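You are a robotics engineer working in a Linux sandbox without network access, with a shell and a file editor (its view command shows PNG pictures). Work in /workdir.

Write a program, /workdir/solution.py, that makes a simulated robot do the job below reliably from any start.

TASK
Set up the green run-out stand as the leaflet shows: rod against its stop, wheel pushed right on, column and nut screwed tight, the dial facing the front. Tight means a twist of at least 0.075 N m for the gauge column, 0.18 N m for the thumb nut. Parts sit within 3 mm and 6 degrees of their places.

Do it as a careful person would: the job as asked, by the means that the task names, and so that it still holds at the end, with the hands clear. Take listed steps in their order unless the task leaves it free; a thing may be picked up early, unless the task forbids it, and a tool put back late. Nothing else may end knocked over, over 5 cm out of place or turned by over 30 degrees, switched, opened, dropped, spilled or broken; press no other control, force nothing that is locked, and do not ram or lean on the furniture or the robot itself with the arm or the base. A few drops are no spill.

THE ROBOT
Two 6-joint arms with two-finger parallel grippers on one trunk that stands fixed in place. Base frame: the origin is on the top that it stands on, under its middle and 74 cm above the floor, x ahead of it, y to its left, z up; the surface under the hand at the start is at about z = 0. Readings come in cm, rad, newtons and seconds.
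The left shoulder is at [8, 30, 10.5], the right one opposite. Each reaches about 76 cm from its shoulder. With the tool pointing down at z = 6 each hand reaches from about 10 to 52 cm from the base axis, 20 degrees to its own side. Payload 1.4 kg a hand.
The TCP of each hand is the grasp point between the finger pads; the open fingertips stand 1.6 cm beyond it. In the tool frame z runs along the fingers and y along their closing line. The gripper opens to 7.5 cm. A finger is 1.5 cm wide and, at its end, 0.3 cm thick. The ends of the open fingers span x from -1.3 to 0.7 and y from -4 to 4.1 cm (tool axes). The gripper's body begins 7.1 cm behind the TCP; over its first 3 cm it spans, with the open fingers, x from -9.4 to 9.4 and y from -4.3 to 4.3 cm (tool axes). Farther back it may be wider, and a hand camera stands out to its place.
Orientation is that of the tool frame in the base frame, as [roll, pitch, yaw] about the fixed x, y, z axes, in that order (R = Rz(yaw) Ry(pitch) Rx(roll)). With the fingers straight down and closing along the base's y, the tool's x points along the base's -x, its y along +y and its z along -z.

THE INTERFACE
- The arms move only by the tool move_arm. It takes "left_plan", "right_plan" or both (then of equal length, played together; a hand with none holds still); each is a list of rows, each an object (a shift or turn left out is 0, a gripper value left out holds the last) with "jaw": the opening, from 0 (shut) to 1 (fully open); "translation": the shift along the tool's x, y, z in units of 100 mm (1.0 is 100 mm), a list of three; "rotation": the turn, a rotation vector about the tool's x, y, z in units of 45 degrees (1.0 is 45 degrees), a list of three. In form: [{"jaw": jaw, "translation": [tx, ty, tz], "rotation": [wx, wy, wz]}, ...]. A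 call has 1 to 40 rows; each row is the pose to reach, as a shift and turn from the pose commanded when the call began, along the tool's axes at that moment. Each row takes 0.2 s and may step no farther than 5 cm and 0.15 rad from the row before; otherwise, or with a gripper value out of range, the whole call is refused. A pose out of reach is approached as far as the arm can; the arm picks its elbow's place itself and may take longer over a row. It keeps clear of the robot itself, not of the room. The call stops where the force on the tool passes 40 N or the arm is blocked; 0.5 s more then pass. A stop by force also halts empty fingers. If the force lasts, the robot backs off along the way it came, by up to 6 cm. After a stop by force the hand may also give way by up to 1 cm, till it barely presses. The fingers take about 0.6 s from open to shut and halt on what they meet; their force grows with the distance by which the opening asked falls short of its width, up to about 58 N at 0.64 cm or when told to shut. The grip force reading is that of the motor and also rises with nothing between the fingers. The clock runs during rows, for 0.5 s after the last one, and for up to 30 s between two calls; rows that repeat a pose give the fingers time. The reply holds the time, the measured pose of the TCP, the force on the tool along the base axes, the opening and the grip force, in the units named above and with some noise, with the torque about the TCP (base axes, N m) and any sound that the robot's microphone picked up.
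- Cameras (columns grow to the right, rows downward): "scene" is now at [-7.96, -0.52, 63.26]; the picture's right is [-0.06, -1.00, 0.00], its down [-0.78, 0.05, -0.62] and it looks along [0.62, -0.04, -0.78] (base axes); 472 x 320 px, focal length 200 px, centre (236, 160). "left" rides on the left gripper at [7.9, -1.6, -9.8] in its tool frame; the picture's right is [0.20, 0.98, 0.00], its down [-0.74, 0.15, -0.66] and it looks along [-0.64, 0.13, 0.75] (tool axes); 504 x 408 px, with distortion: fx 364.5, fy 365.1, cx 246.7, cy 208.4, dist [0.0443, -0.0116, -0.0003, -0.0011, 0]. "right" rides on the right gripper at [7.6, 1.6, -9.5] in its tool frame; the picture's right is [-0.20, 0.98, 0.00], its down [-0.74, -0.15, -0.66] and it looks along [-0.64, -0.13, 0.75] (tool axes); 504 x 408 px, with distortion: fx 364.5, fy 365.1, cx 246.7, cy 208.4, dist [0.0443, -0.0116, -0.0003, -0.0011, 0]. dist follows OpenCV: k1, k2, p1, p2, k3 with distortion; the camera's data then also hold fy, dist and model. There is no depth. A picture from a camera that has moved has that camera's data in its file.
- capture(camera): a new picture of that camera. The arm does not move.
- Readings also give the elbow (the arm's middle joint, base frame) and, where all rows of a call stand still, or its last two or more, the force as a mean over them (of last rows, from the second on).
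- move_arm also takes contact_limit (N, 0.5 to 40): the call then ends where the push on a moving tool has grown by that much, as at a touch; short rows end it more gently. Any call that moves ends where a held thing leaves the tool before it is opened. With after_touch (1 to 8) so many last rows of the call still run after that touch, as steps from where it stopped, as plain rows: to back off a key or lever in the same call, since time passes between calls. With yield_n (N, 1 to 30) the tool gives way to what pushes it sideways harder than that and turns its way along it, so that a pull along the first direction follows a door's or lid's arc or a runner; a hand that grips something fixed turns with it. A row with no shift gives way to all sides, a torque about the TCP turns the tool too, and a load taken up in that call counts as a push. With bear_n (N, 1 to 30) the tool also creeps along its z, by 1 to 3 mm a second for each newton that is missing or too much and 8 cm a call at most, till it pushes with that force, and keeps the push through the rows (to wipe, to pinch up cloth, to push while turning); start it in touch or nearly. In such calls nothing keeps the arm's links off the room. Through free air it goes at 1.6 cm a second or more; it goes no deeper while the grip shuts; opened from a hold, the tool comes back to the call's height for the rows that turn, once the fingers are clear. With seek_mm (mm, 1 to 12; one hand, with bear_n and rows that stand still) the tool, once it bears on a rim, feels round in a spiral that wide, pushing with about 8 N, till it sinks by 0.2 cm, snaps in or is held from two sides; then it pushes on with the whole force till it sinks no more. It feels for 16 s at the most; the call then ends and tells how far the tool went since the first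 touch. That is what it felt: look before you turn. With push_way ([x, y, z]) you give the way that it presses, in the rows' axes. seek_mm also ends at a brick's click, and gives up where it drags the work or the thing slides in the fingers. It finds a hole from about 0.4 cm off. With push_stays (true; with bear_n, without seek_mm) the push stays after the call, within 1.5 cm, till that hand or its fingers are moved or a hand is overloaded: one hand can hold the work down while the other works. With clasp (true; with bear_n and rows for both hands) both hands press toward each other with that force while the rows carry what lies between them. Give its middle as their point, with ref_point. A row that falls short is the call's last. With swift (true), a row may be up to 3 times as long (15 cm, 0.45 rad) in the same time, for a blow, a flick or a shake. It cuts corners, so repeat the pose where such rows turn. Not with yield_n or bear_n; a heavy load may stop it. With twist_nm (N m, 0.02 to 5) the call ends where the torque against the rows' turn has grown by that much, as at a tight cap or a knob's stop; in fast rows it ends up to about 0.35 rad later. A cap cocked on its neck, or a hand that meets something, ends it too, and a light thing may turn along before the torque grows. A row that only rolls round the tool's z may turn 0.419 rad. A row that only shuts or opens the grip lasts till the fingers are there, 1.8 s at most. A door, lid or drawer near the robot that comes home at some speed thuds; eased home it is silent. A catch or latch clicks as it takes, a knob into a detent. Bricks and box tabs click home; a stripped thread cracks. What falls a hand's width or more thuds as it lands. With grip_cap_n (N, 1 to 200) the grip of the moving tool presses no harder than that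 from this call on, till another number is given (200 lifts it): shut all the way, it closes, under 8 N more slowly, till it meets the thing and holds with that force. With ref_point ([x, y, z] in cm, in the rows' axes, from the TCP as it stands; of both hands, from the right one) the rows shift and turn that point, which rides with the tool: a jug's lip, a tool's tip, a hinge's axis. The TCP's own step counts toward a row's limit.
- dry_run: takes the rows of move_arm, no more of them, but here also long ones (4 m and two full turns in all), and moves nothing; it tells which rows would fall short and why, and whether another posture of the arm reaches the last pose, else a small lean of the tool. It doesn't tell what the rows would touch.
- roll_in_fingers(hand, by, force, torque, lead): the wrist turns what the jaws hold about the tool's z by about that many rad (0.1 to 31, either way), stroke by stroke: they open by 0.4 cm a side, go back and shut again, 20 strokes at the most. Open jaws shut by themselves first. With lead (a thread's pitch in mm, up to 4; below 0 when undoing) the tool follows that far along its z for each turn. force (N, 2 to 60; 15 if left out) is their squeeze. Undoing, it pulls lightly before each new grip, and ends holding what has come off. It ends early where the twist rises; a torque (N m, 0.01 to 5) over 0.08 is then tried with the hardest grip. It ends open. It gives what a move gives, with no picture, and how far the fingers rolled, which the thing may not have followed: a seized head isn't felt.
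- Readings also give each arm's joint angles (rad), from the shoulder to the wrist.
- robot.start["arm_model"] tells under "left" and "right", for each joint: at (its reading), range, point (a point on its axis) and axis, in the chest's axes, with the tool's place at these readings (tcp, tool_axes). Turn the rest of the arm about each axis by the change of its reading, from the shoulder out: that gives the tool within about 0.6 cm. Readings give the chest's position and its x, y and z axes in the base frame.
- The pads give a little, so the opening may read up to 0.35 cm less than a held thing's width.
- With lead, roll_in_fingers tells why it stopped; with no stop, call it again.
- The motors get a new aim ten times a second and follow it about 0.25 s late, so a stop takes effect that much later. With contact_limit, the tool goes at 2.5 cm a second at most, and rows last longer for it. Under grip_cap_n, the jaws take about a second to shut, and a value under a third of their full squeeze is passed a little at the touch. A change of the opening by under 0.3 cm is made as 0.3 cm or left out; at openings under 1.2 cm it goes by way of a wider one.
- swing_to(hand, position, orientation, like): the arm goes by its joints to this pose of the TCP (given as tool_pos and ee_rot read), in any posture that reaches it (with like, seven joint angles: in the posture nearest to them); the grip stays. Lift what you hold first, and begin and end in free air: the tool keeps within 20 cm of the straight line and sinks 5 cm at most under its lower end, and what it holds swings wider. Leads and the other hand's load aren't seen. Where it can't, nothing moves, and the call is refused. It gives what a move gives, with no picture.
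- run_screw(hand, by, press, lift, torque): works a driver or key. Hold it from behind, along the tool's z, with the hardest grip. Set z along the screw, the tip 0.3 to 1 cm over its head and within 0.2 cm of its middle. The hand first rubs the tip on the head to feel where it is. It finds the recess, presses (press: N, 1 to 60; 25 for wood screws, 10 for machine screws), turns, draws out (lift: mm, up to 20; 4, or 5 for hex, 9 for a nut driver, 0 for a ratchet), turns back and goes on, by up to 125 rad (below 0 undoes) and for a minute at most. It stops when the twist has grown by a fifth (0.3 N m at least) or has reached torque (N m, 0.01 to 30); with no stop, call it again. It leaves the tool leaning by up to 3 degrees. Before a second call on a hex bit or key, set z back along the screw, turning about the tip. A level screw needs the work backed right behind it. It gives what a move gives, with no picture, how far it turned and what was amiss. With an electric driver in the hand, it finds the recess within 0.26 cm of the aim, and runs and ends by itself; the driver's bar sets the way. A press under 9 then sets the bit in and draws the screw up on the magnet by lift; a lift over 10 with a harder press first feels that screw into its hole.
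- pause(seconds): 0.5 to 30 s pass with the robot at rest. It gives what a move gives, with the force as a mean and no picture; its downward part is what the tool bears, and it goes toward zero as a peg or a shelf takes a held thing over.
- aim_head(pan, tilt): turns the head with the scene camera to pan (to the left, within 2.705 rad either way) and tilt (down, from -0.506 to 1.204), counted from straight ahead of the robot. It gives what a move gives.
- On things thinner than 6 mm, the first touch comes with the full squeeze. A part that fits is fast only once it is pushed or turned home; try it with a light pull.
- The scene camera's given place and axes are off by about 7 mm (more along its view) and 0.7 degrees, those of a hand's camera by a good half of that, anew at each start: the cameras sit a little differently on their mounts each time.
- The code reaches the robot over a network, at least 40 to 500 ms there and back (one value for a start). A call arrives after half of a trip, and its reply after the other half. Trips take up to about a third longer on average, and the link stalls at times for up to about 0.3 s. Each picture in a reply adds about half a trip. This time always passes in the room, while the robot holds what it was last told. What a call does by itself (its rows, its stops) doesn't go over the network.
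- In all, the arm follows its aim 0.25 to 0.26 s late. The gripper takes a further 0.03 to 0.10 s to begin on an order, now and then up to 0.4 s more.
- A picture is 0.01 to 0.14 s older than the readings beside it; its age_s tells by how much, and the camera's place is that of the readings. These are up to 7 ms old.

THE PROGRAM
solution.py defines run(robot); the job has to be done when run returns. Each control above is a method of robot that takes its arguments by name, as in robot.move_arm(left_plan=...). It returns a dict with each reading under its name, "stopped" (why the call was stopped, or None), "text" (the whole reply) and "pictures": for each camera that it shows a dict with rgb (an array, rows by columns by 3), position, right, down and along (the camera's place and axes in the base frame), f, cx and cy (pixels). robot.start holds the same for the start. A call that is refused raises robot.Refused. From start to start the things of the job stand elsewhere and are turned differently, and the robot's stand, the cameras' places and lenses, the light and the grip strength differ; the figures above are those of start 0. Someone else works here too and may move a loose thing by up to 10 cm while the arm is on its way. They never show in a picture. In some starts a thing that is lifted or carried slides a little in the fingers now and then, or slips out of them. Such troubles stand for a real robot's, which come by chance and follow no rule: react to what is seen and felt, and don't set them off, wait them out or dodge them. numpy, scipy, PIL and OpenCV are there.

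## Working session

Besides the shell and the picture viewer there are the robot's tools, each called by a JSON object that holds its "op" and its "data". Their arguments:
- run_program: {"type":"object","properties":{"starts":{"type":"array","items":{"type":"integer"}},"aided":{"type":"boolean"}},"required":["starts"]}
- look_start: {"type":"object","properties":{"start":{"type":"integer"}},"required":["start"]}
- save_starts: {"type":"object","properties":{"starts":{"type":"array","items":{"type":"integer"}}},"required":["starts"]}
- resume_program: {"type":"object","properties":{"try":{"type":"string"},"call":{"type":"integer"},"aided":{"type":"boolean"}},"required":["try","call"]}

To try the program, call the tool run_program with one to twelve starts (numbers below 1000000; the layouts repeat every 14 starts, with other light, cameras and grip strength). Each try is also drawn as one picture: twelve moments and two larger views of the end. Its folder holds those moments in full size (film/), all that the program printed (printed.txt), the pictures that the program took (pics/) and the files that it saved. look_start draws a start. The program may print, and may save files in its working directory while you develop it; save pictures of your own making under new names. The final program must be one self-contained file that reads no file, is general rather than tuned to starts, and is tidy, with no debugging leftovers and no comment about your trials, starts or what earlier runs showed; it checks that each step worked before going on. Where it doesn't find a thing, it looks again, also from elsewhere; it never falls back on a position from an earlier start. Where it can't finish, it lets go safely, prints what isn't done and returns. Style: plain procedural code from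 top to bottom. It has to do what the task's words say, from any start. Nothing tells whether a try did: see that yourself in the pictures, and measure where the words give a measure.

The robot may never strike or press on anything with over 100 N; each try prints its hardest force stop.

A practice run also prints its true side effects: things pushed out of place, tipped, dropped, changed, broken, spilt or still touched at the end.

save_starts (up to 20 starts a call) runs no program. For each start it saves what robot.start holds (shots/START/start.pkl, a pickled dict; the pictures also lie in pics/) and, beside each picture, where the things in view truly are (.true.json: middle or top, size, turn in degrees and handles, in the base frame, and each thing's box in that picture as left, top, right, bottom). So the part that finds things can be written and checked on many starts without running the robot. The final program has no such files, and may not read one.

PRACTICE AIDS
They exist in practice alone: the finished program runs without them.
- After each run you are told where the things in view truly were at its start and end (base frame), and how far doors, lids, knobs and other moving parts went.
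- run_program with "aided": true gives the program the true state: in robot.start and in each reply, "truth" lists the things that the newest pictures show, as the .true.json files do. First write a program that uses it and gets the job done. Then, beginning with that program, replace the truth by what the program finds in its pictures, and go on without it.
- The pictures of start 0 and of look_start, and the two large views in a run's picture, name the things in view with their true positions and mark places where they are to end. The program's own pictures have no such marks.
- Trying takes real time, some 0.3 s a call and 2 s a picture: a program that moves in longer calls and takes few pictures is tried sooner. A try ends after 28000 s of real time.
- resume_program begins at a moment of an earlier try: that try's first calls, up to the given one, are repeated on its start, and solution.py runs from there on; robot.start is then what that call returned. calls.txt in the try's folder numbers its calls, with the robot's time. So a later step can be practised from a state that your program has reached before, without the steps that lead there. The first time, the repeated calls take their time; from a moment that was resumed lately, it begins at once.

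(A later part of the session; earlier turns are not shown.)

View /workdir/tmp/m0.png

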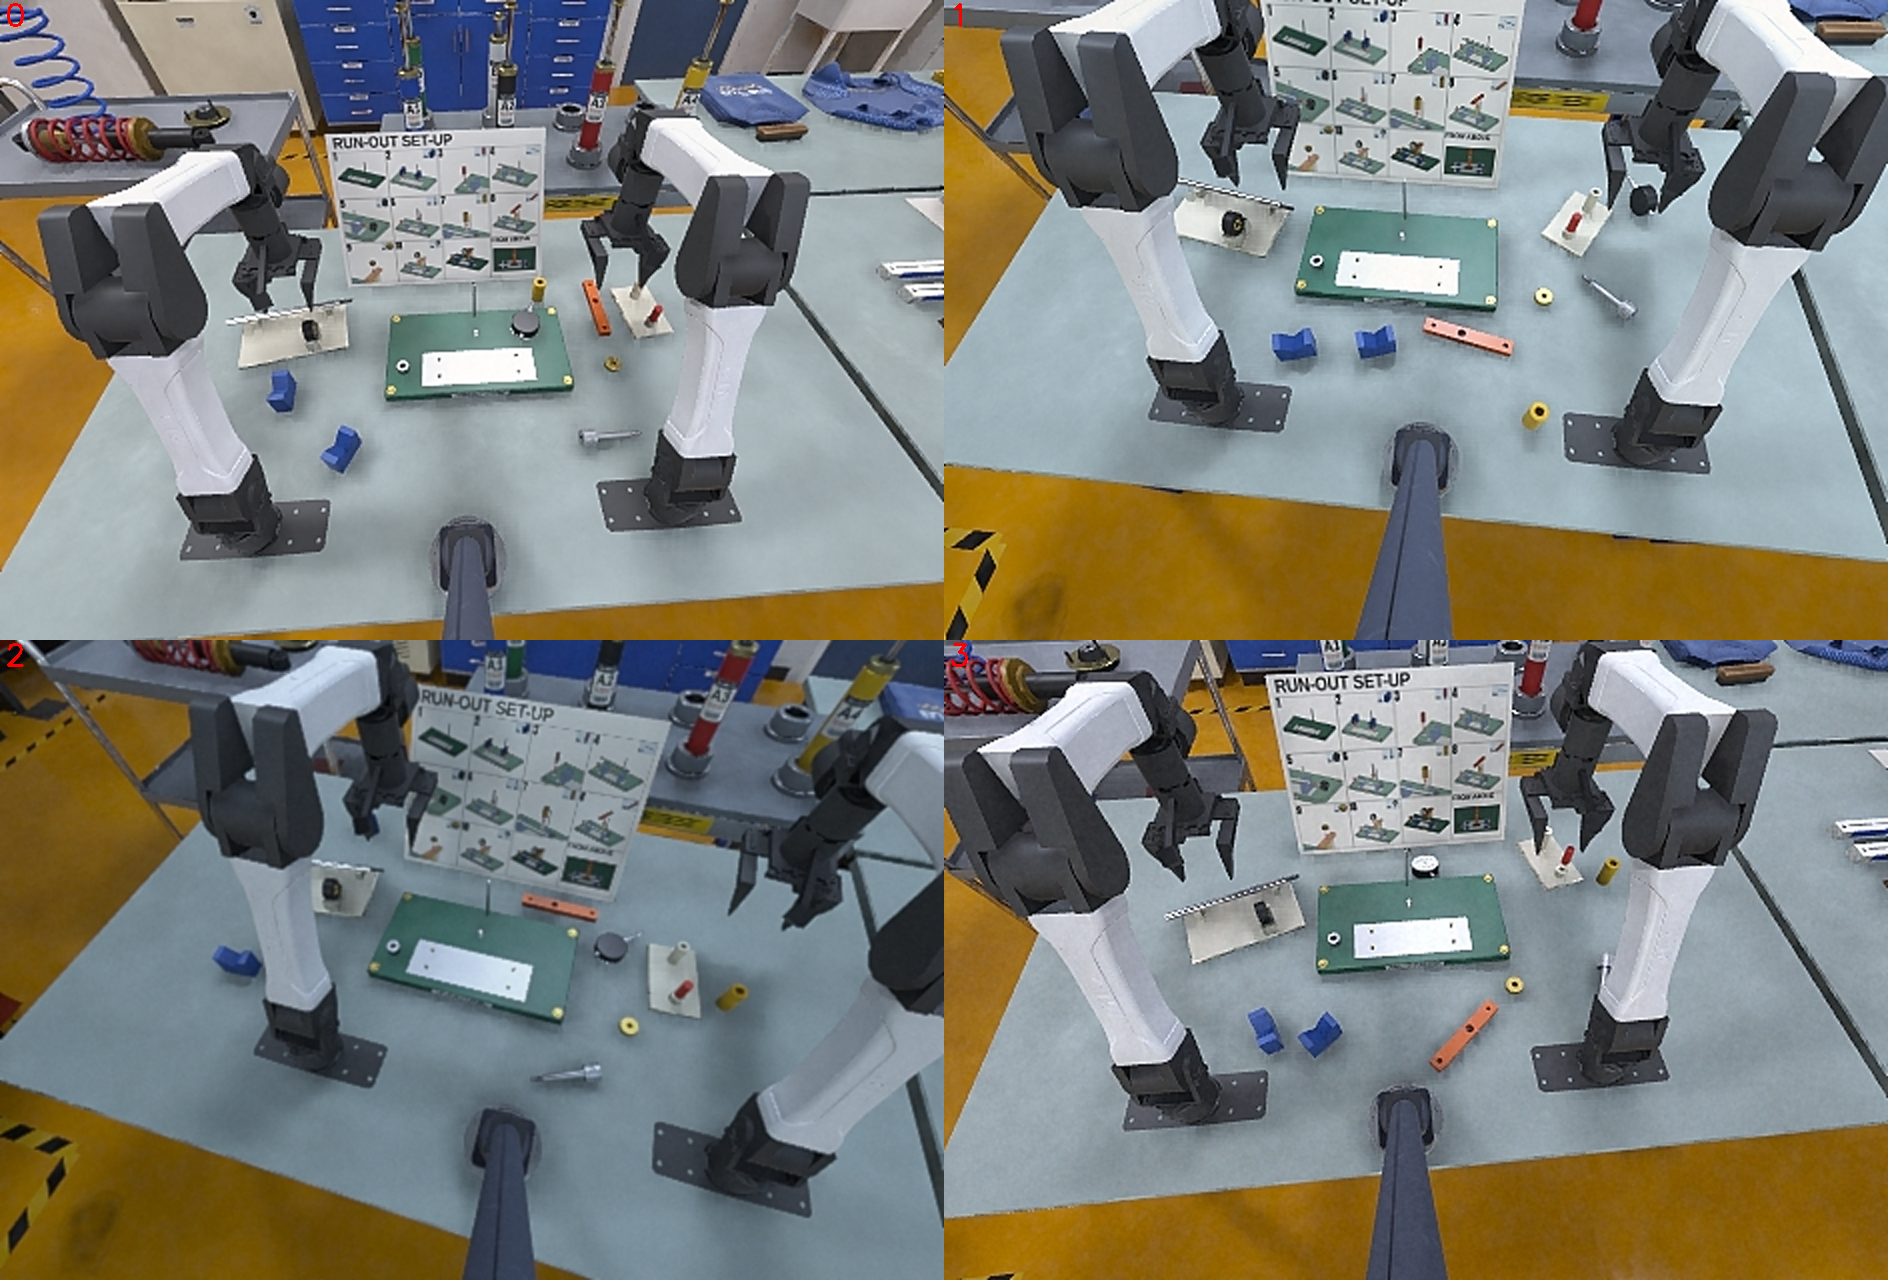

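View /workdir/tmp/m1.png

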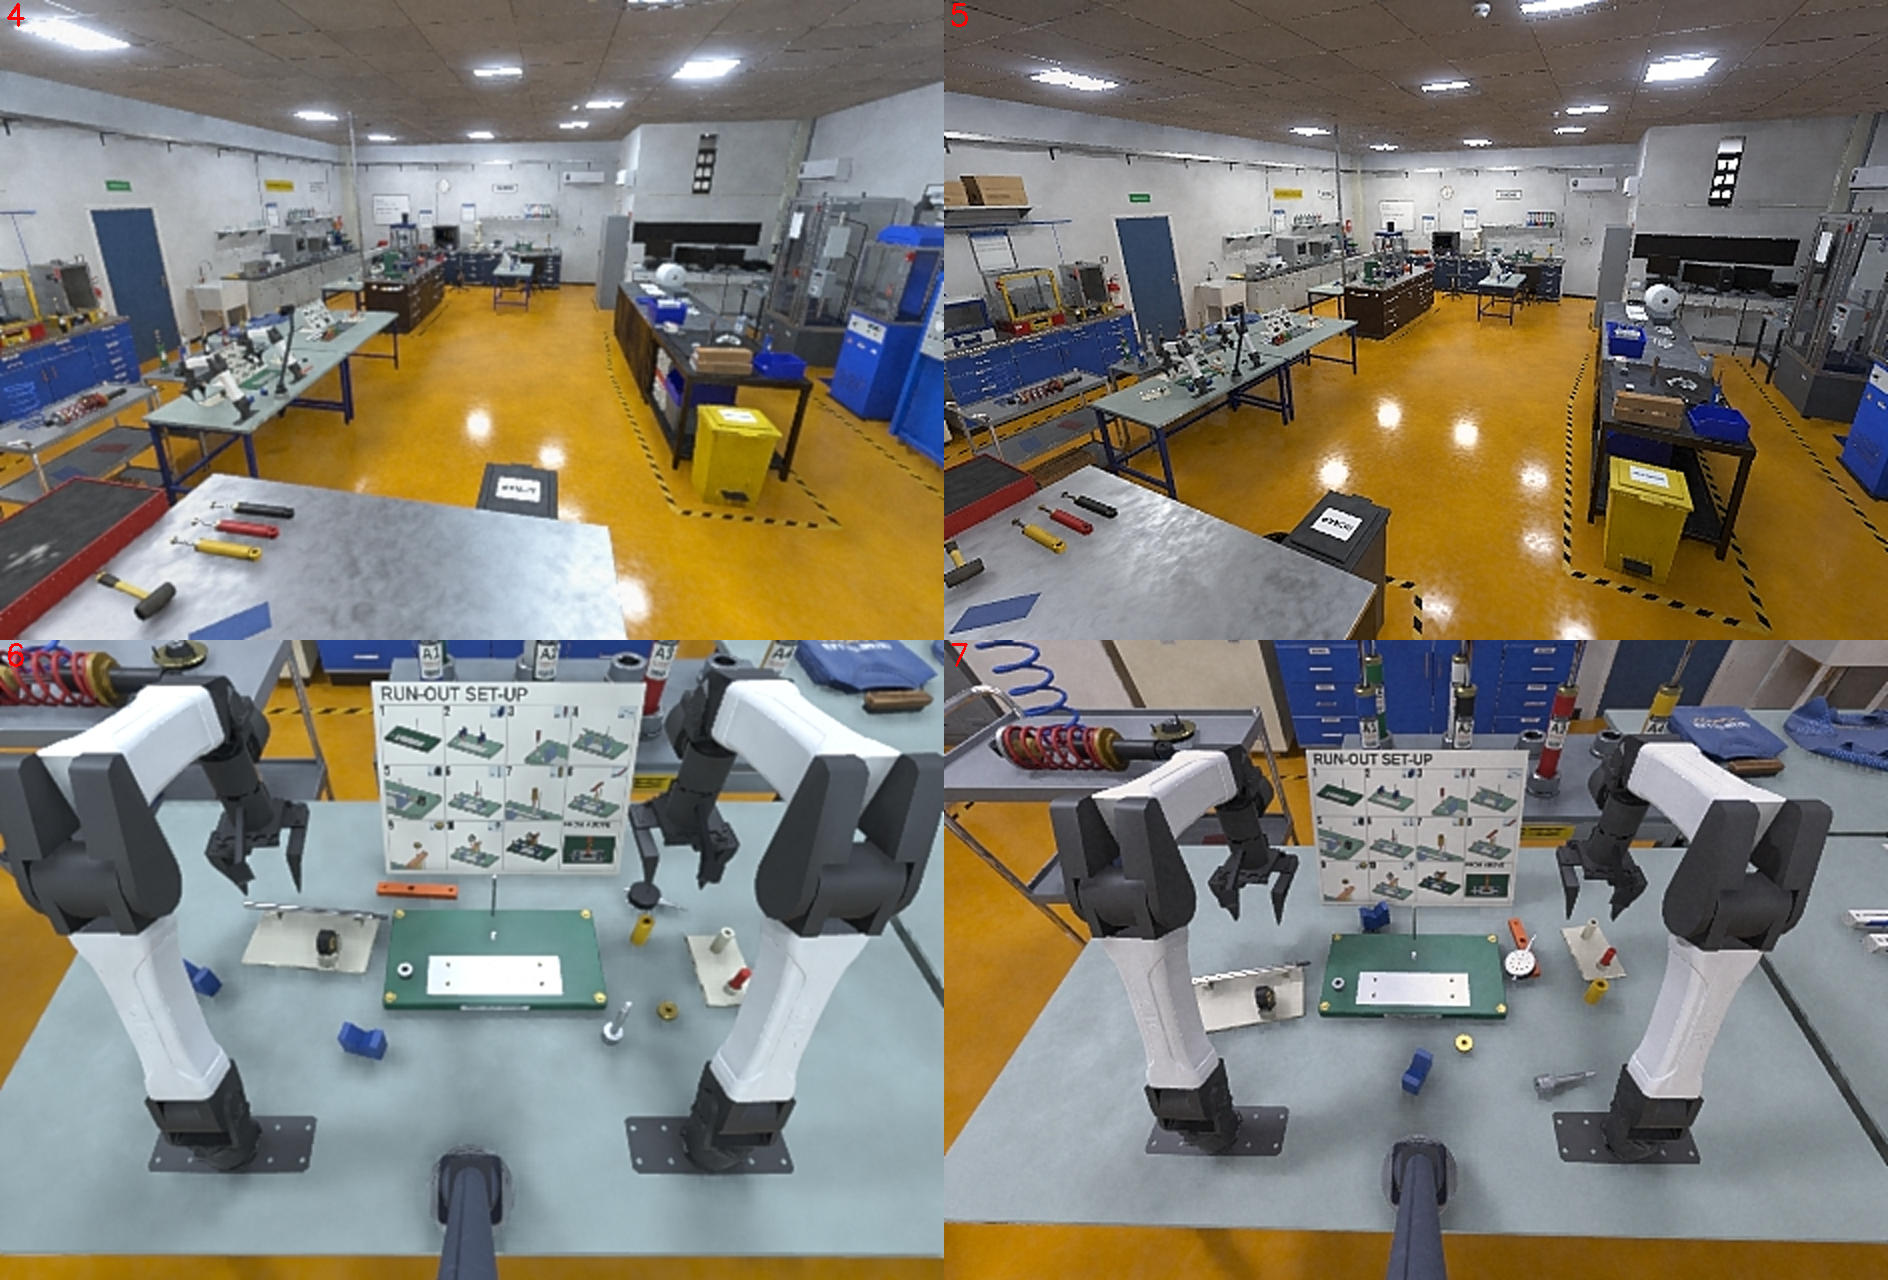

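View /workdir/tmp/m2.png

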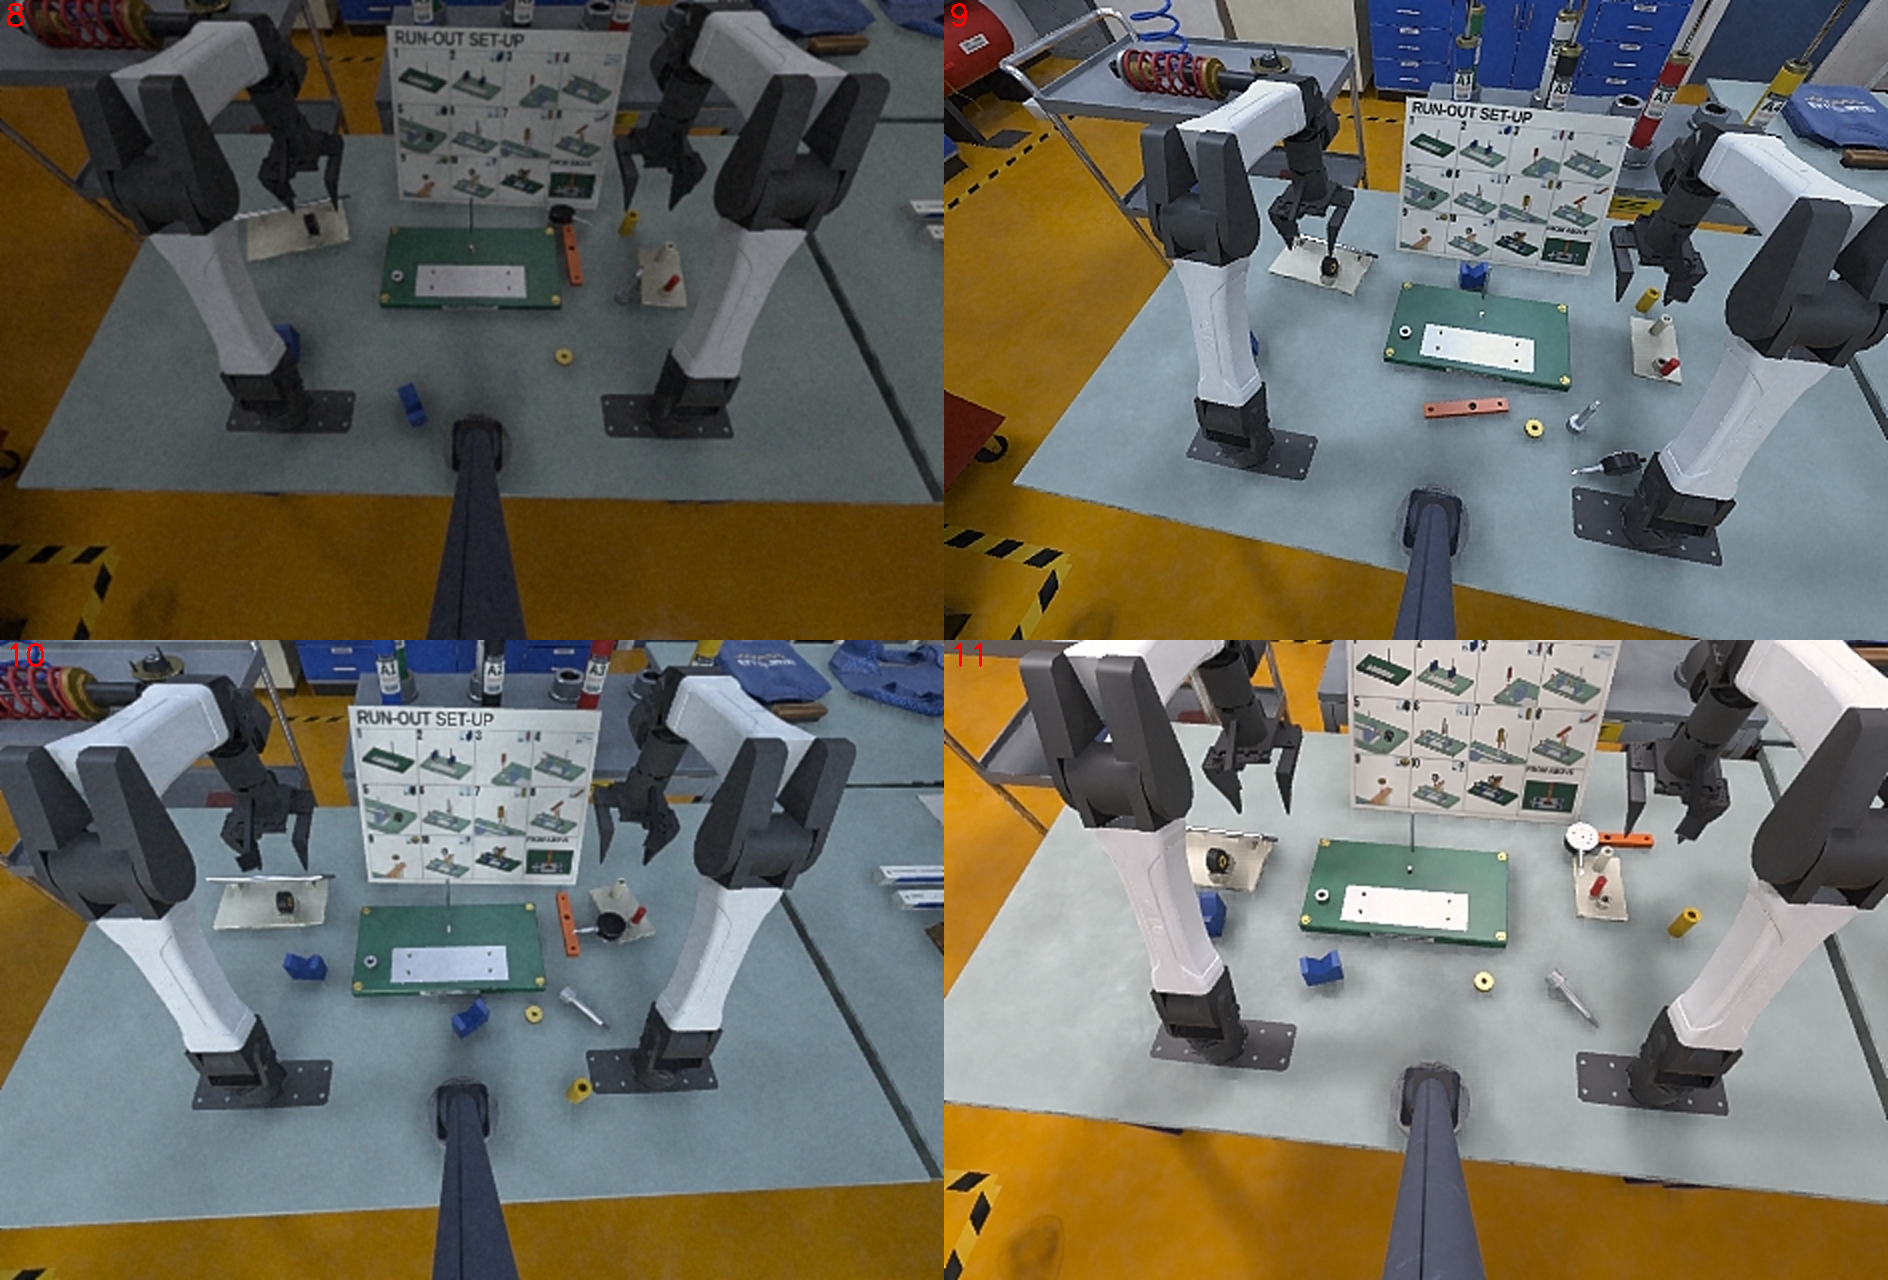

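View /workdir/tmp/m3.png

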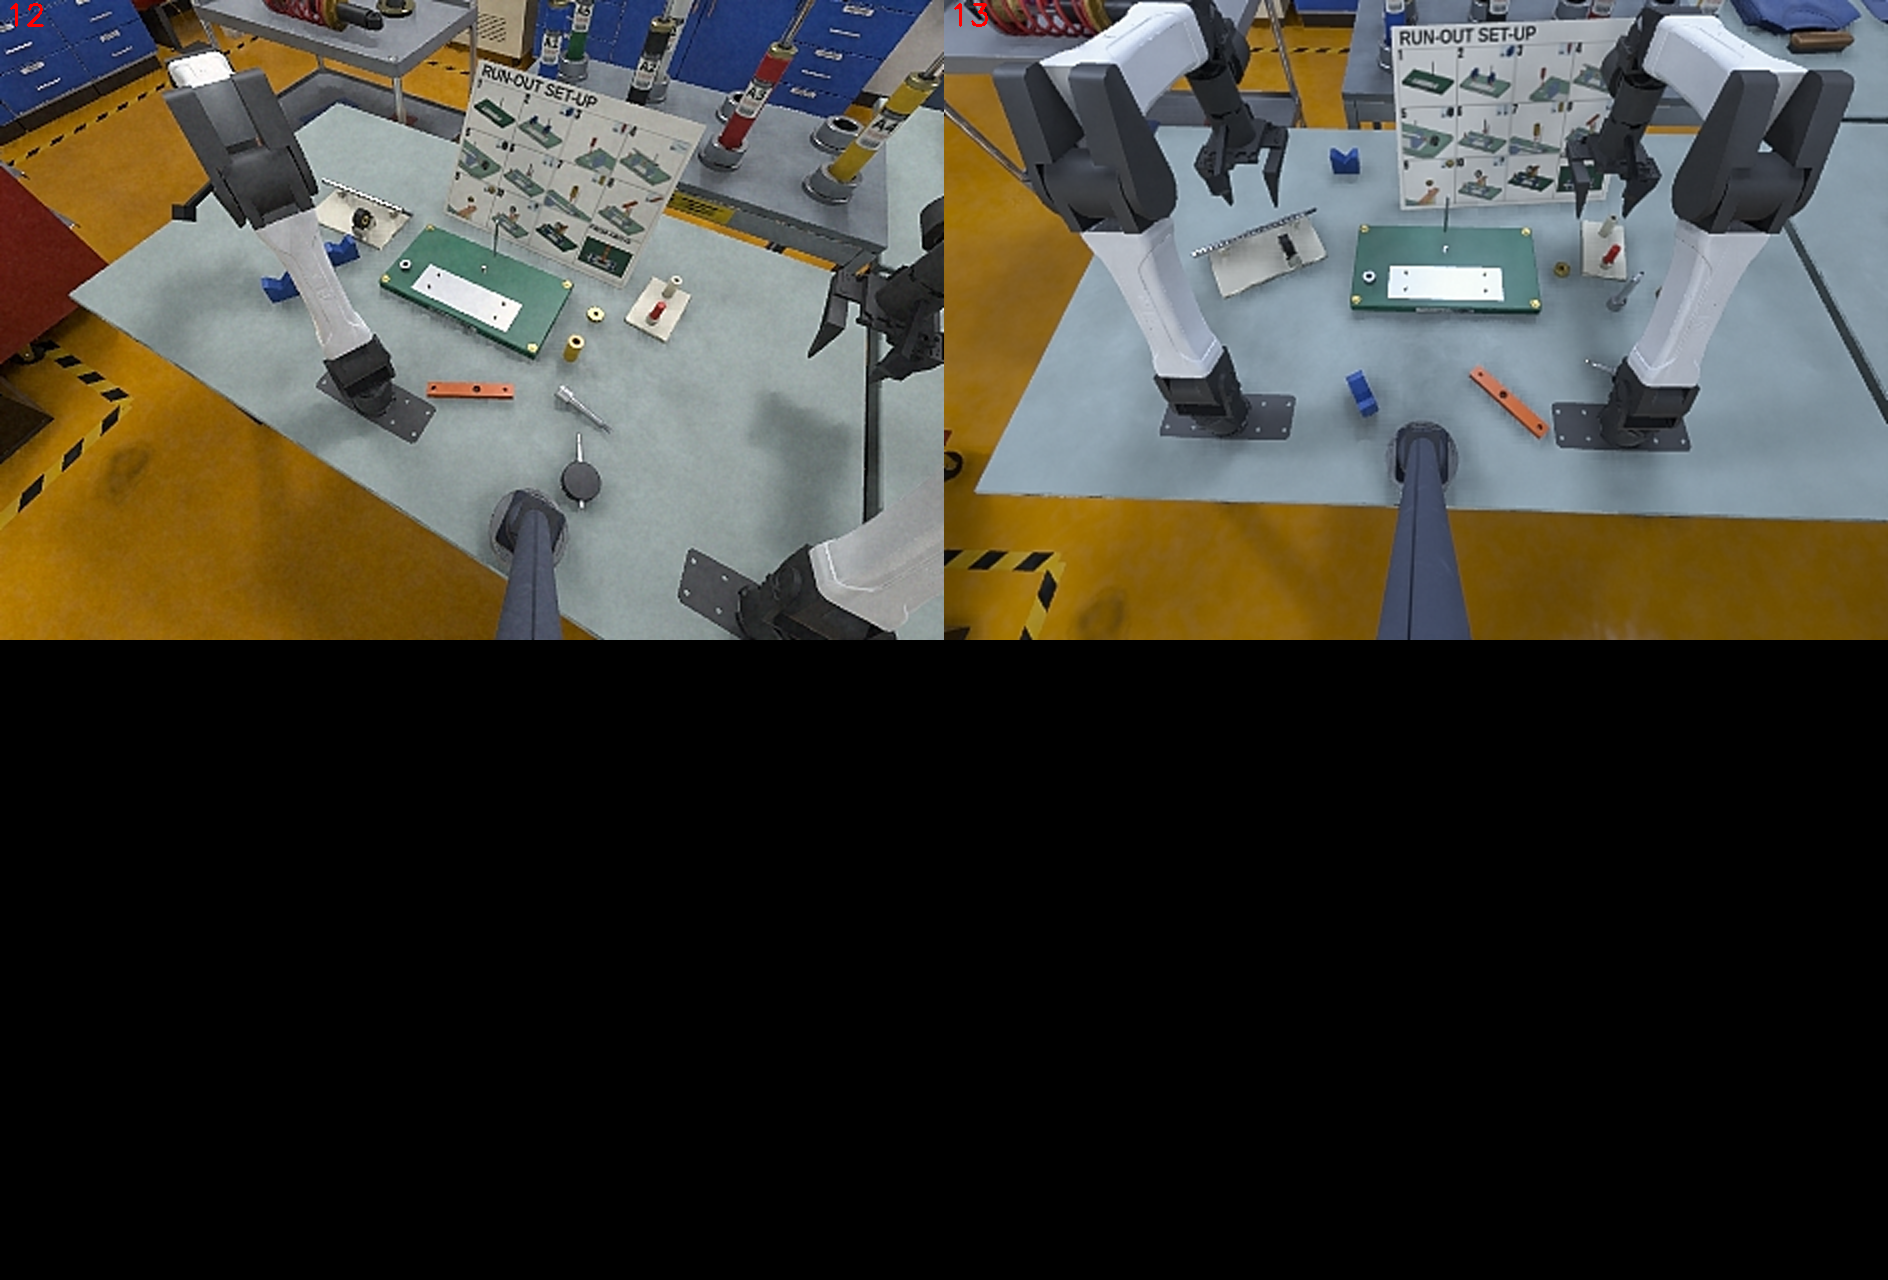

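```bash
cd /workdir; cat > solution.py <<'E'
import numpy as np, os, sys, pickle
from scipy.spatial.transform import Rotation as Rot

def run(robot):
    print(os.getcwd(), os.listdir('.'), sys.version, os.path.exists('/workdir/tmp'), dir(robot))
    last = robot.start
    print(last.get('truth'))
    cmd = {}
    def meas(r, h):
        return np.array(r[h+'_tool_pos']), Rot.from_euler('xyz', r[h+'_ee_rot']).as_matrix()
    for h in ('left','right'):
        cmd[h] = meas(last, h)
    def go(h, p, R, jaw=None):
        p0, R0 = cmd[h]
        t = R0.T @ (np.array(p) - p0)
        w = Rot.from_matrix(R0.T @ R).as_rotvec()
        n = int(max(np.linalg.norm(t)/3, np.linalg.norm(w)/0.12, 1)) + 1
        rows = [dict(translation=list(t*k/n/10), rotation=list(w*k/n/(np.pi/4))) for k in range(1, n+1)]
        rows += [rows[-1]]*2
        r = robot.move_arm(**{h+'_plan': rows})
        cmd[h] = (np.array(p, float), R)
        pm, Rm = meas(r, h)
        print(h, p, pm - p, Rot.from_matrix(R.T@Rm).as_rotvec(), r['stopped'], list(r.get('pictures', {})))
        return r
    D = np.diag([-1., 1, -1])
    def ori(yaw, pitch):
        return Rot.from_euler('z', yaw, degrees=True).as_matrix() @ Rot.from_euler('y', -pitch, degrees=True).as_matrix() @ D
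    r = go('left', [36, 28, 20], ori(0, 0))
    print(r['text'])
    for p, yaw, pitch in [([36,2,20],-8,25), ([45,10,19],-8,25), ([45,-4,19],-8,25),([45,10,14],-8,20), ([45,-4,14],-8,20), ([42,2,16],-8,20)]:
        go('left', p, ori(yaw, pitch))
        r = robot.capture(camera='left')
    print(r['text'])
    for p, yaw, pitch in [([25,0,22],-8,-25), ([30,0,12],-8,0), ([28,0,14],-60,-10)]:
        go('left', p, ori(yaw, pitch))
        r = robot.capture(camera='left')
    print(r.keys(), r.get('truth'))
E
```

```text
(no output)
```

{"op": "run_program", "data": {"starts": [0], "aided": true}}

```text
start 0: the program ran to its end; ended at 25 s after 19 calls; force stops 0; side effects: none; picture: runs/003_start0/film.png
truly, at the start (base frame, cm): dowelled vee block middle [16.1, 18.8, 2.3], turned 64.0 degrees; dowelled vee block middle [27.0, 30.6, 2.3], turned 95.0 degrees; end stop middle [38.2, -38.0, 3.7], turned -84.0 degrees; test rod middle [44.4, 32.6, 3.2], turned -79.0 degrees; turning wheel middle [38.5, 27.4, 4.2], turned -79.0 degrees; height sleeve middle [47.4, -17.2, 2.5], turned -88.0 degrees; gauge arm middle [43.7, -28.8, 0.7], turned -90.0 degrees; dial gauge middle [40.0, -13.8, 3.2], turned -112.0 degrees; gauge column middle [16.2, -24.1, 0.9], turned -147.0 degrees; thumb nut middle [29.5, -28.2, 0.8], turned 48.0 degrees; cradle board middle [40.9, 31.9, 1.6], turned -79.0 degrees; gauge board middle [42.2, -37.6, 2.8], turned -84.0 degrees; leaflet middle [62.4, 2.1, 13.3], turned -90.0 degrees
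truly, at the end (base frame, cm): dowelled vee block middle [16.1, 18.8, 2.3], turned 64.0 degrees; end stop middle [38.2, -38.0, 3.7], turned -84.0 degrees; test rod middle [44.4, 32.6, 3.2], turned -79.0 degrees; height sleeve middle [47.4, -17.2, 2.5], turned -88.0 degrees; gauge arm middle [43.7, -28.8, 0.7], turned -90.0 degrees; dial gauge middle [40.0, -13.8, 3.2], turned -112.0 degrees; gauge column middle [16.2, -24.1, 0.9], turned -147.0 degrees; thumb nut middle [29.5, -28.2, 0.8], turned 48.0 degrees; gauge board middle [42.2, -37.6, 2.8], turned -84.0 degrees; leaflet middle [62.4, 2.1, 13.3], turned -90.0 degrees; cradle board middle [40.9, 31.9, 1.6], turned -79.0 degrees
4098  0.01533991 0.00172254] None []
left [45, 10, 19] [ 1.19  0.86 -4.04] [-0.00151566  0.00833094 -0.00457337] None []
left [45, -4, 19] [ 1.2   3.42 -4.23] [ 3.57853352e-03  9.33224796e-03 -4.73604597e-05] None []
left [45, 10, 14] [ 1.3   3.28 -4.24] [-0.00080288  0.00306057 -0.00661562] None []
left [45, -4, 14] [ 1.17  3.29 -3.98] [ 0.00955801  0.00205072 -0.00286272] None []
left [42, 2, 16] [ 1.32  3.2  -4.29] [ 0.00222264  0.00505902 -0.00380301] None []
taken
left [25, 0, 22] [12.48  4.78 -8.06] [ 0.00547439 -0.51533105  0.00140752] None []
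left [30, 0, 12] [16.66  3.82 -4.45] [ 0.00762071 -0.51500886 -0.00075371] None []
left [28, 0, 14] [17.22  4.19 -4.99] [-0.43167302 -0.36934437 -0.11060194] None []
dict_keys(['stopped', 'text', 'taken', 'truth', 'pictures']) [{'name': 'dowelled vee block', 'centre': [16.1, 18.8, 2.3], 'size': [2.6, 5.6, 4.6], 'yaw': 64.0, 'tilt': 0, 'foot_top_z': [0.0, 4.6]}, {'name': 'dowelled vee block', 'centre': [27.0, 30.6, 2.3], 'size': [2.6, 5.6, 4.6], 'yaw': 95.0, 'tilt': 0, 'foot_top_z': [0.0, 4.6]}, {'name': 'end stop', 'centre': [38.2, -38.0, 3.7], 'size': [1.6, 1.6, 5.1], 'yaw': -84.0, 'tilt': 0, 'foot_top_z': [1.1, 6.2]}, {'name': 'test rod', 'centre': [44.4, 32.6, 3.2], 'size': [24.0, 1.2, 1.3], 'yaw': -79.0, 'tilt': 0, 'foot_top_z': [2.6, 3.8]}, {'name': 'turning wheel', 'centre': [38.5, 27.4, 4.2], 'size': [1.8, 4.0, 4.0], 'yaw': -79.0, 'tilt': 0, 'foot_top_z': [2.2, 6.2]}, {'name': 'height sleeve', 'centre': [47.4, -17.2, 2.5], 'size': [2.6, 2.6, 5.0], 'yaw': -88.0, 'tilt': 0, 'foot_top_z': [0.0, 5.0]}, {'name': 'gauge arm', 'centre': [43.7, -28.8, 0.7], 'size': [2.2, 14.1, 1.4], 'yaw': -90.0, 'tilt': 0, 'foot_top_z': [0.0, 1.4]}, {'name': 'dial gauge', 'centre': [40.0, -13.8, 3.2], 'size': [5.2, 2.0, 10.9], 'yaw': -112.0, 'tilt': 90, 'foot_top_z': [2.2, 4.2]}, {'name': 'gauge column', 'centre': [16.2, -24.1, 0.9], 'size': [2.6, 2.6, 10.2], 'yaw': -147.0, 'tilt': 96, 'foot_top_z': [-1.2, 3.0]}, {'name': 'thumb nut', 'centre': [29.5, -28.2, 0.8], 'size': [2.8, 2.8, 1.6], 'yaw': 48.0, 'tilt': 0, 'foot_top_z': [0.0, 1.6]}, {'name': 'gauge board', 'centre': [42.2, -37.6, 2.8], 'size': [8.0, 13.0, 5.6], 'yaw': -84.0, 'tilt': 0, 'foot_top_z': [0.0, 5.6]}, {'name': 'leaflet', 'centre': [62.4, 2.1, 13.3], 'size': [42.0, 19.3, 26.5], 'yaw': -90.0, 'tilt': 0, 'foot_top_z': [0.0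, 26.5]}, {'name': 'cradle board', 'centre': [40.9, 31.9, 1.6], 'size': [20.0, 12.0, 3.3], 'yaw': -79.0, 'tilt': 0, 'foot_top_z': [0.0, 3.3]}]
```

```bash
cd /workdir/runs/003_start0; ls . pics film; cat calls.txt | cut -c1-200; cut -c1-700 printed.txt
```

```text
.:
calls.txt
film
film.png
pics
printed.txt
solution.py

film:
00_0s.png
01_0s.png
02_7s.png
03_7s.png
04_12s.png
05_12s.png
06_17s.png
07_17s.png
08_25s.png
09_25s.png
10_25s.png
11_25s.png

pics:
000_left.json
000_left.png
000_right.json
000_right.png
000_scene.json
000_scene.png
003_left.json
003_left.png
006_left.json
006_left.png
008_left.json
008_left.png
010_left.json
010_left.png
013_left.json
013_left.png
015_left.json
015_left.png
018_left.json
018_left.png
020_left.json
020_left.png
023_left.json
023_left.png
1 1.3 s move_arm
2 4.3 s move_arm
3 4.6 s capture
4 7.0 s move_arm
5 7.3 s capture
6 9.3 s move_arm
7 9.6 s capture
8 11.9 s move_arm
9 12.2 s capture
10 14.5 s move_arm
11 14.8 s capture
12 16.8 s move_arm
13 17.2 s capture
14 18.7 s move_arm
15 19.0 s capture
16 21.1 s move_arm
17 21.5 s capture
18 24.5 s move_arm
19 24.9 s capture
/workdir/runs/003_start0 ['.link', 'solution.py', 'printed.txt', 'pics'] 3.13.15 (main, Aug  5 2026, 12:25:43) [GCC 15.3.0] True ['Refused', '__class__', '__delattr__', '__dict__', '__dir__', '__doc__', '__eq__', '__firstlineno__', '__format__', '__ge__', '__getattr__', '__getattribute__', '__getstate__', '__gt__', '__hash__', '__init__', '__init_subclass__', '__le__', '__lt__', '__module__', '__ne__', '__new__', '__reduce__', '__reduce_ex__', '__repr__', '__setattr__', '__sizeof__', '__static_attributes__', '__str__', '__subclasshook__', '__weakref__', '_answer', '_n', 'start']
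[{'name': 'dowelled vee block', 'centre': [16.1, 18.8, 2.3], 'size': [2.6, 5.6, 4.6], 'yaw': 64.0, 'tilt': 0, 'foot_top_z': [0.0, 4.6]}, {'name': 'dowelled vee block', 'centre': [27.0, 30.6, 2.3], 'size': [2.6, 5.6, 4.6], 'yaw': 95.0, 'tilt': 0, 'foot_top_z': [0.0, 4.6]}, {'name': 'end stop', 'centre': [38.2, -38.0, 3.7], 'size': [1.6, 1.6, 5.1], 'yaw': -84.0, 'tilt': 0, 'foot_top_z': [1.1, 6.2]}, {'name': 'test rod', 'centre': [44.4, 32.6, 3.2], 'size': [24.0, 1.2, 1.3], 'yaw': -79.0, 'tilt': 0, 'foot_top_z': [2.6, 3.8]}, {'name': 'turning wheel', 'centre': [38.5, 27.4, 4.2], 'size': [1.8, 4.0, 4.0], 'yaw': -79.0, 'tilt': 0, 'foot_top_z': [2.2, 6.2]}, {'name': 'height sleeve', 'centre': [47
left [36, 28, 20] [ 1.34  0.81 -4.18] [0.00158894 0.01800032 0.000393  ] None []
time: 1.3
left_tool_pos: [37.34, 28.81, 15.82]
left_ee_rot: [-3.14, -0.018, -3.142]
left_ft_force: [5.5, -0.1, 1.2]
left_torque: [0.0, 0.01, 0.0]
left_grip_width: 7.5
left_gripper_force: 0.1
left_joint angles: [0.033, 0.363, 0.0, 1.265, 1.531, 1.569, 0.031]
left_elbow: [17.4, 29.6, 35.2]
left hand out of reach, approached as far as the arm can: row 3 (row 3: joint 4 at its end (1 is at the shoulder); short by 1.7 cm and 0.0 rad)
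right_tool_pos: [39.8, -29.68, 12.06]
right_ee_rot: [3.14, -0.025, 3.141]
right_ft_force: [0.4, -0.5, 0.4]
right_torque: [0.0, 0.0, -0.02]
right_grip_width: 7.5
right_gripper_force: 0.1
right_joint angles: [0.007, 0.456, 0.0, 1.286, 1.424, 1.569, 0.007]
right_elbow: [19.61, -29.9, 34.2]
left joints allow a turn about the tool's z of: [2.094, -2.094]
chest position: [-0.01, 0.01, 10.52]
chest axes: [[1.0, 0.0, 0.0], [0.0, 1.0, 0.0], [0.0, 0.0, 1.0]]
head pan, tilt: [-0.065, 0.901]
left [36, 2, 20] [ 1.32  0.65 -3.93] [0.0094098  0.01533991 0.00172254] None []
left [45, 10, 19] [ 1.19  0.86 -4.04] [-0.00151566  0.00833094 -0.00457337] None []
left [45, -4, 19] [ 1.2   3.42 -4.23] [ 3.57853352e-03  9.33224796e-03 -4.73604597e-05] None []
left [45, 10, 14] [ 1.3   3.28 -4.24] [-0.00080288  0.00306057 -0.00661562] None []
left [45, -4, 14] [ 1.17  3.29 -3.98] [ 0.00955801  0.00205072 -0.00286272] None []
left [42, 2, 16] [ 1.32  3.2  -4.29] [ 0.00222264  0.00505902 -0.00380301] None []
taken
left [25, 0, 22] [12.48  4.78 -8.06] [ 0.00547439 -0.51533105  0.00140752] None []
left [30, 0, 12] [16.66  3.82 -4.45] [ 0.00762071 -0.51500886 -0.00075371] None []
left [28, 0, 14] [17.22  4.19 -4.99] [-0.43167302 -0.36934437 -0.11060194] None []
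dict_keys(['stopped', 'text', 'taken', 'truth', 'pictures']) [{'name': 'dowelled vee block', 'centre': [16.1, 18.8, 2.3], 'size': [2.6, 5.6, 4.6], 'yaw': 64.0, 'tilt': 0, 'foot_top_z': [0.0, 4.6]}, {'name': 'dowelled vee block', 'centre': [27.0, 30.6, 2.3], 'size': [2.6, 5.6, 4.6], 'yaw': 95.0, 'tilt': 0, 'foot_top_z': [0.0, 4.6]}, {'name': 'end stop', 'centre': [38.2, -38.0, 3.7], 'size': [1.6, 1.6, 5.1], 'yaw': -84.0, 'tilt': 0, 'foot_top_z': [1.1, 6.2]}, {'name': 'test rod', 'centre': [44.4, 32.6, 3.2], 'size': [24.0, 1.2, 1.3], 'yaw': -79.0, 'tilt': 0, 'foot_top_z': [2.6, 3.8]}, {'name': 'turning wheel', 'centre': [38.5, 27.4, 4.2], 'size': [1.8, 4.0, 4.0], 'yaw': -79.0, 'tilt': 0, 'foot
```

View /workdir/runs/003_start0/film.png

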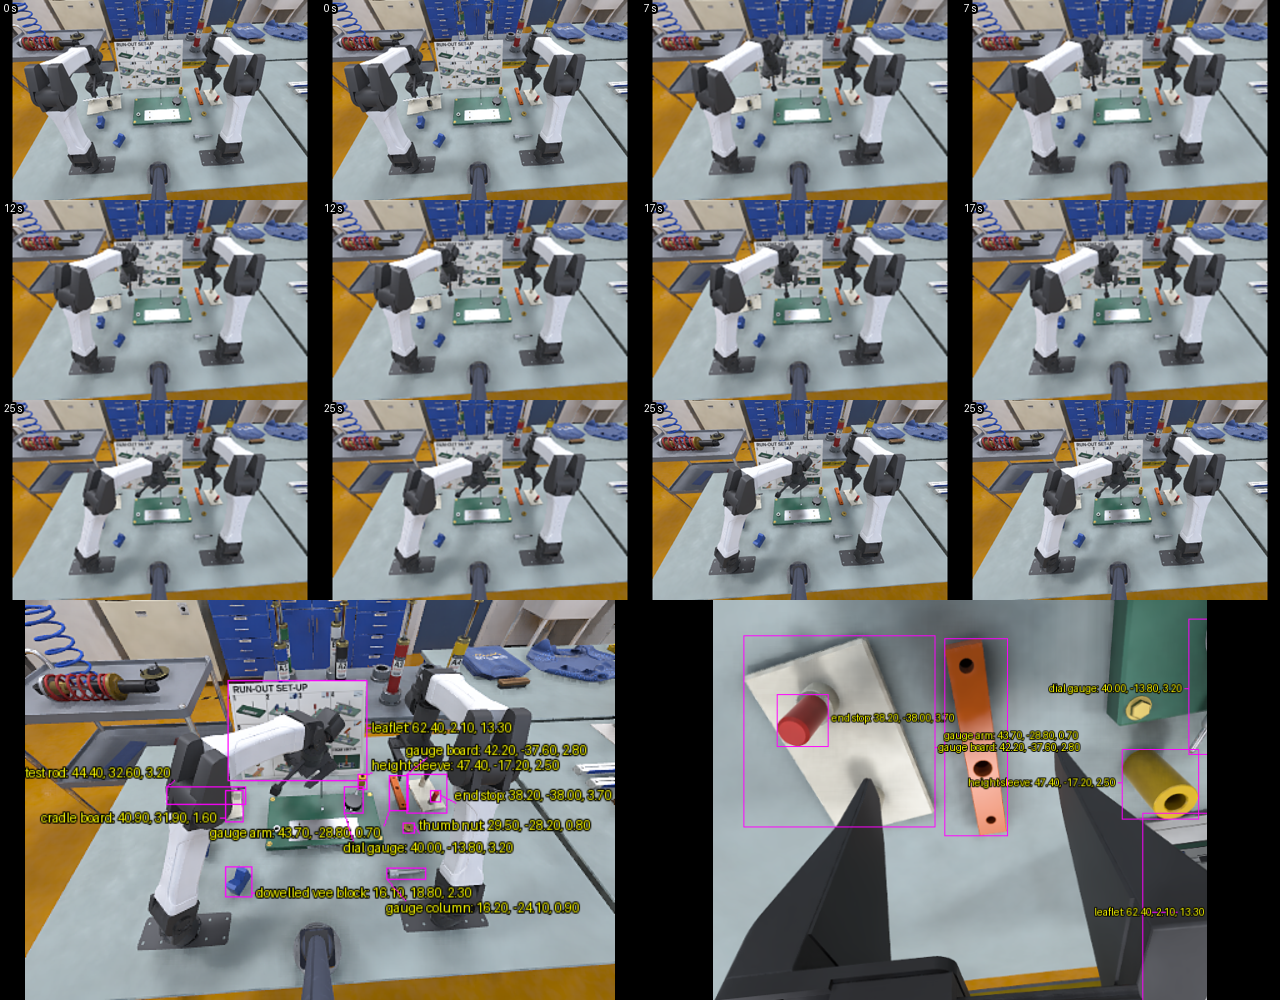

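```bash
cd /workdir; cat > tmp/mm.py <<'E'
import sys,cv2,numpy as np
# usage: mm.py out scale cols [-r] files...
out=sys.argv[1]; sc=float(sys.argv[2]); cols=int(sys.argv[3]); fs=sys.argv[4:]
rot='-r' in fs; fs=[f for f in fs if f!='-r']
ims=[]
for f in fs:
    im=cv2.imread(f)
    if rot: im=im[::-1,::-1]
    im=cv2.resize(im,None,fx=sc,fy=sc,interpolation=cv2.INTER_CUBIC if sc>=1 else cv2.INTER_AREA)
    cv2.putText(im,f.split('/')[-1][:-4],(3,14),0,0.5,(0,0,255),1)
    ims.append(im)
H=max(i.shape[0] for i in ims); W=max(i.shape[1] for i in ims)
ims=[cv2.copyMakeBorder(i,0,H-i.shape[0],0,W-i.shape[1],0) for i in ims]
while len(ims)%cols: ims.append(ims[0]*0)
cv2.imwrite(out,np.vstack([np.hstack(ims[i:i+cols]) for i in range(0,len(ims),cols)]))
E
python3 tmp/mm.py tmp/a.png 1.3 3 -r runs/003_start0/pics/0{03,06,08,10,13,15,18,20,23}_left.png
```

```text
(no output)
```

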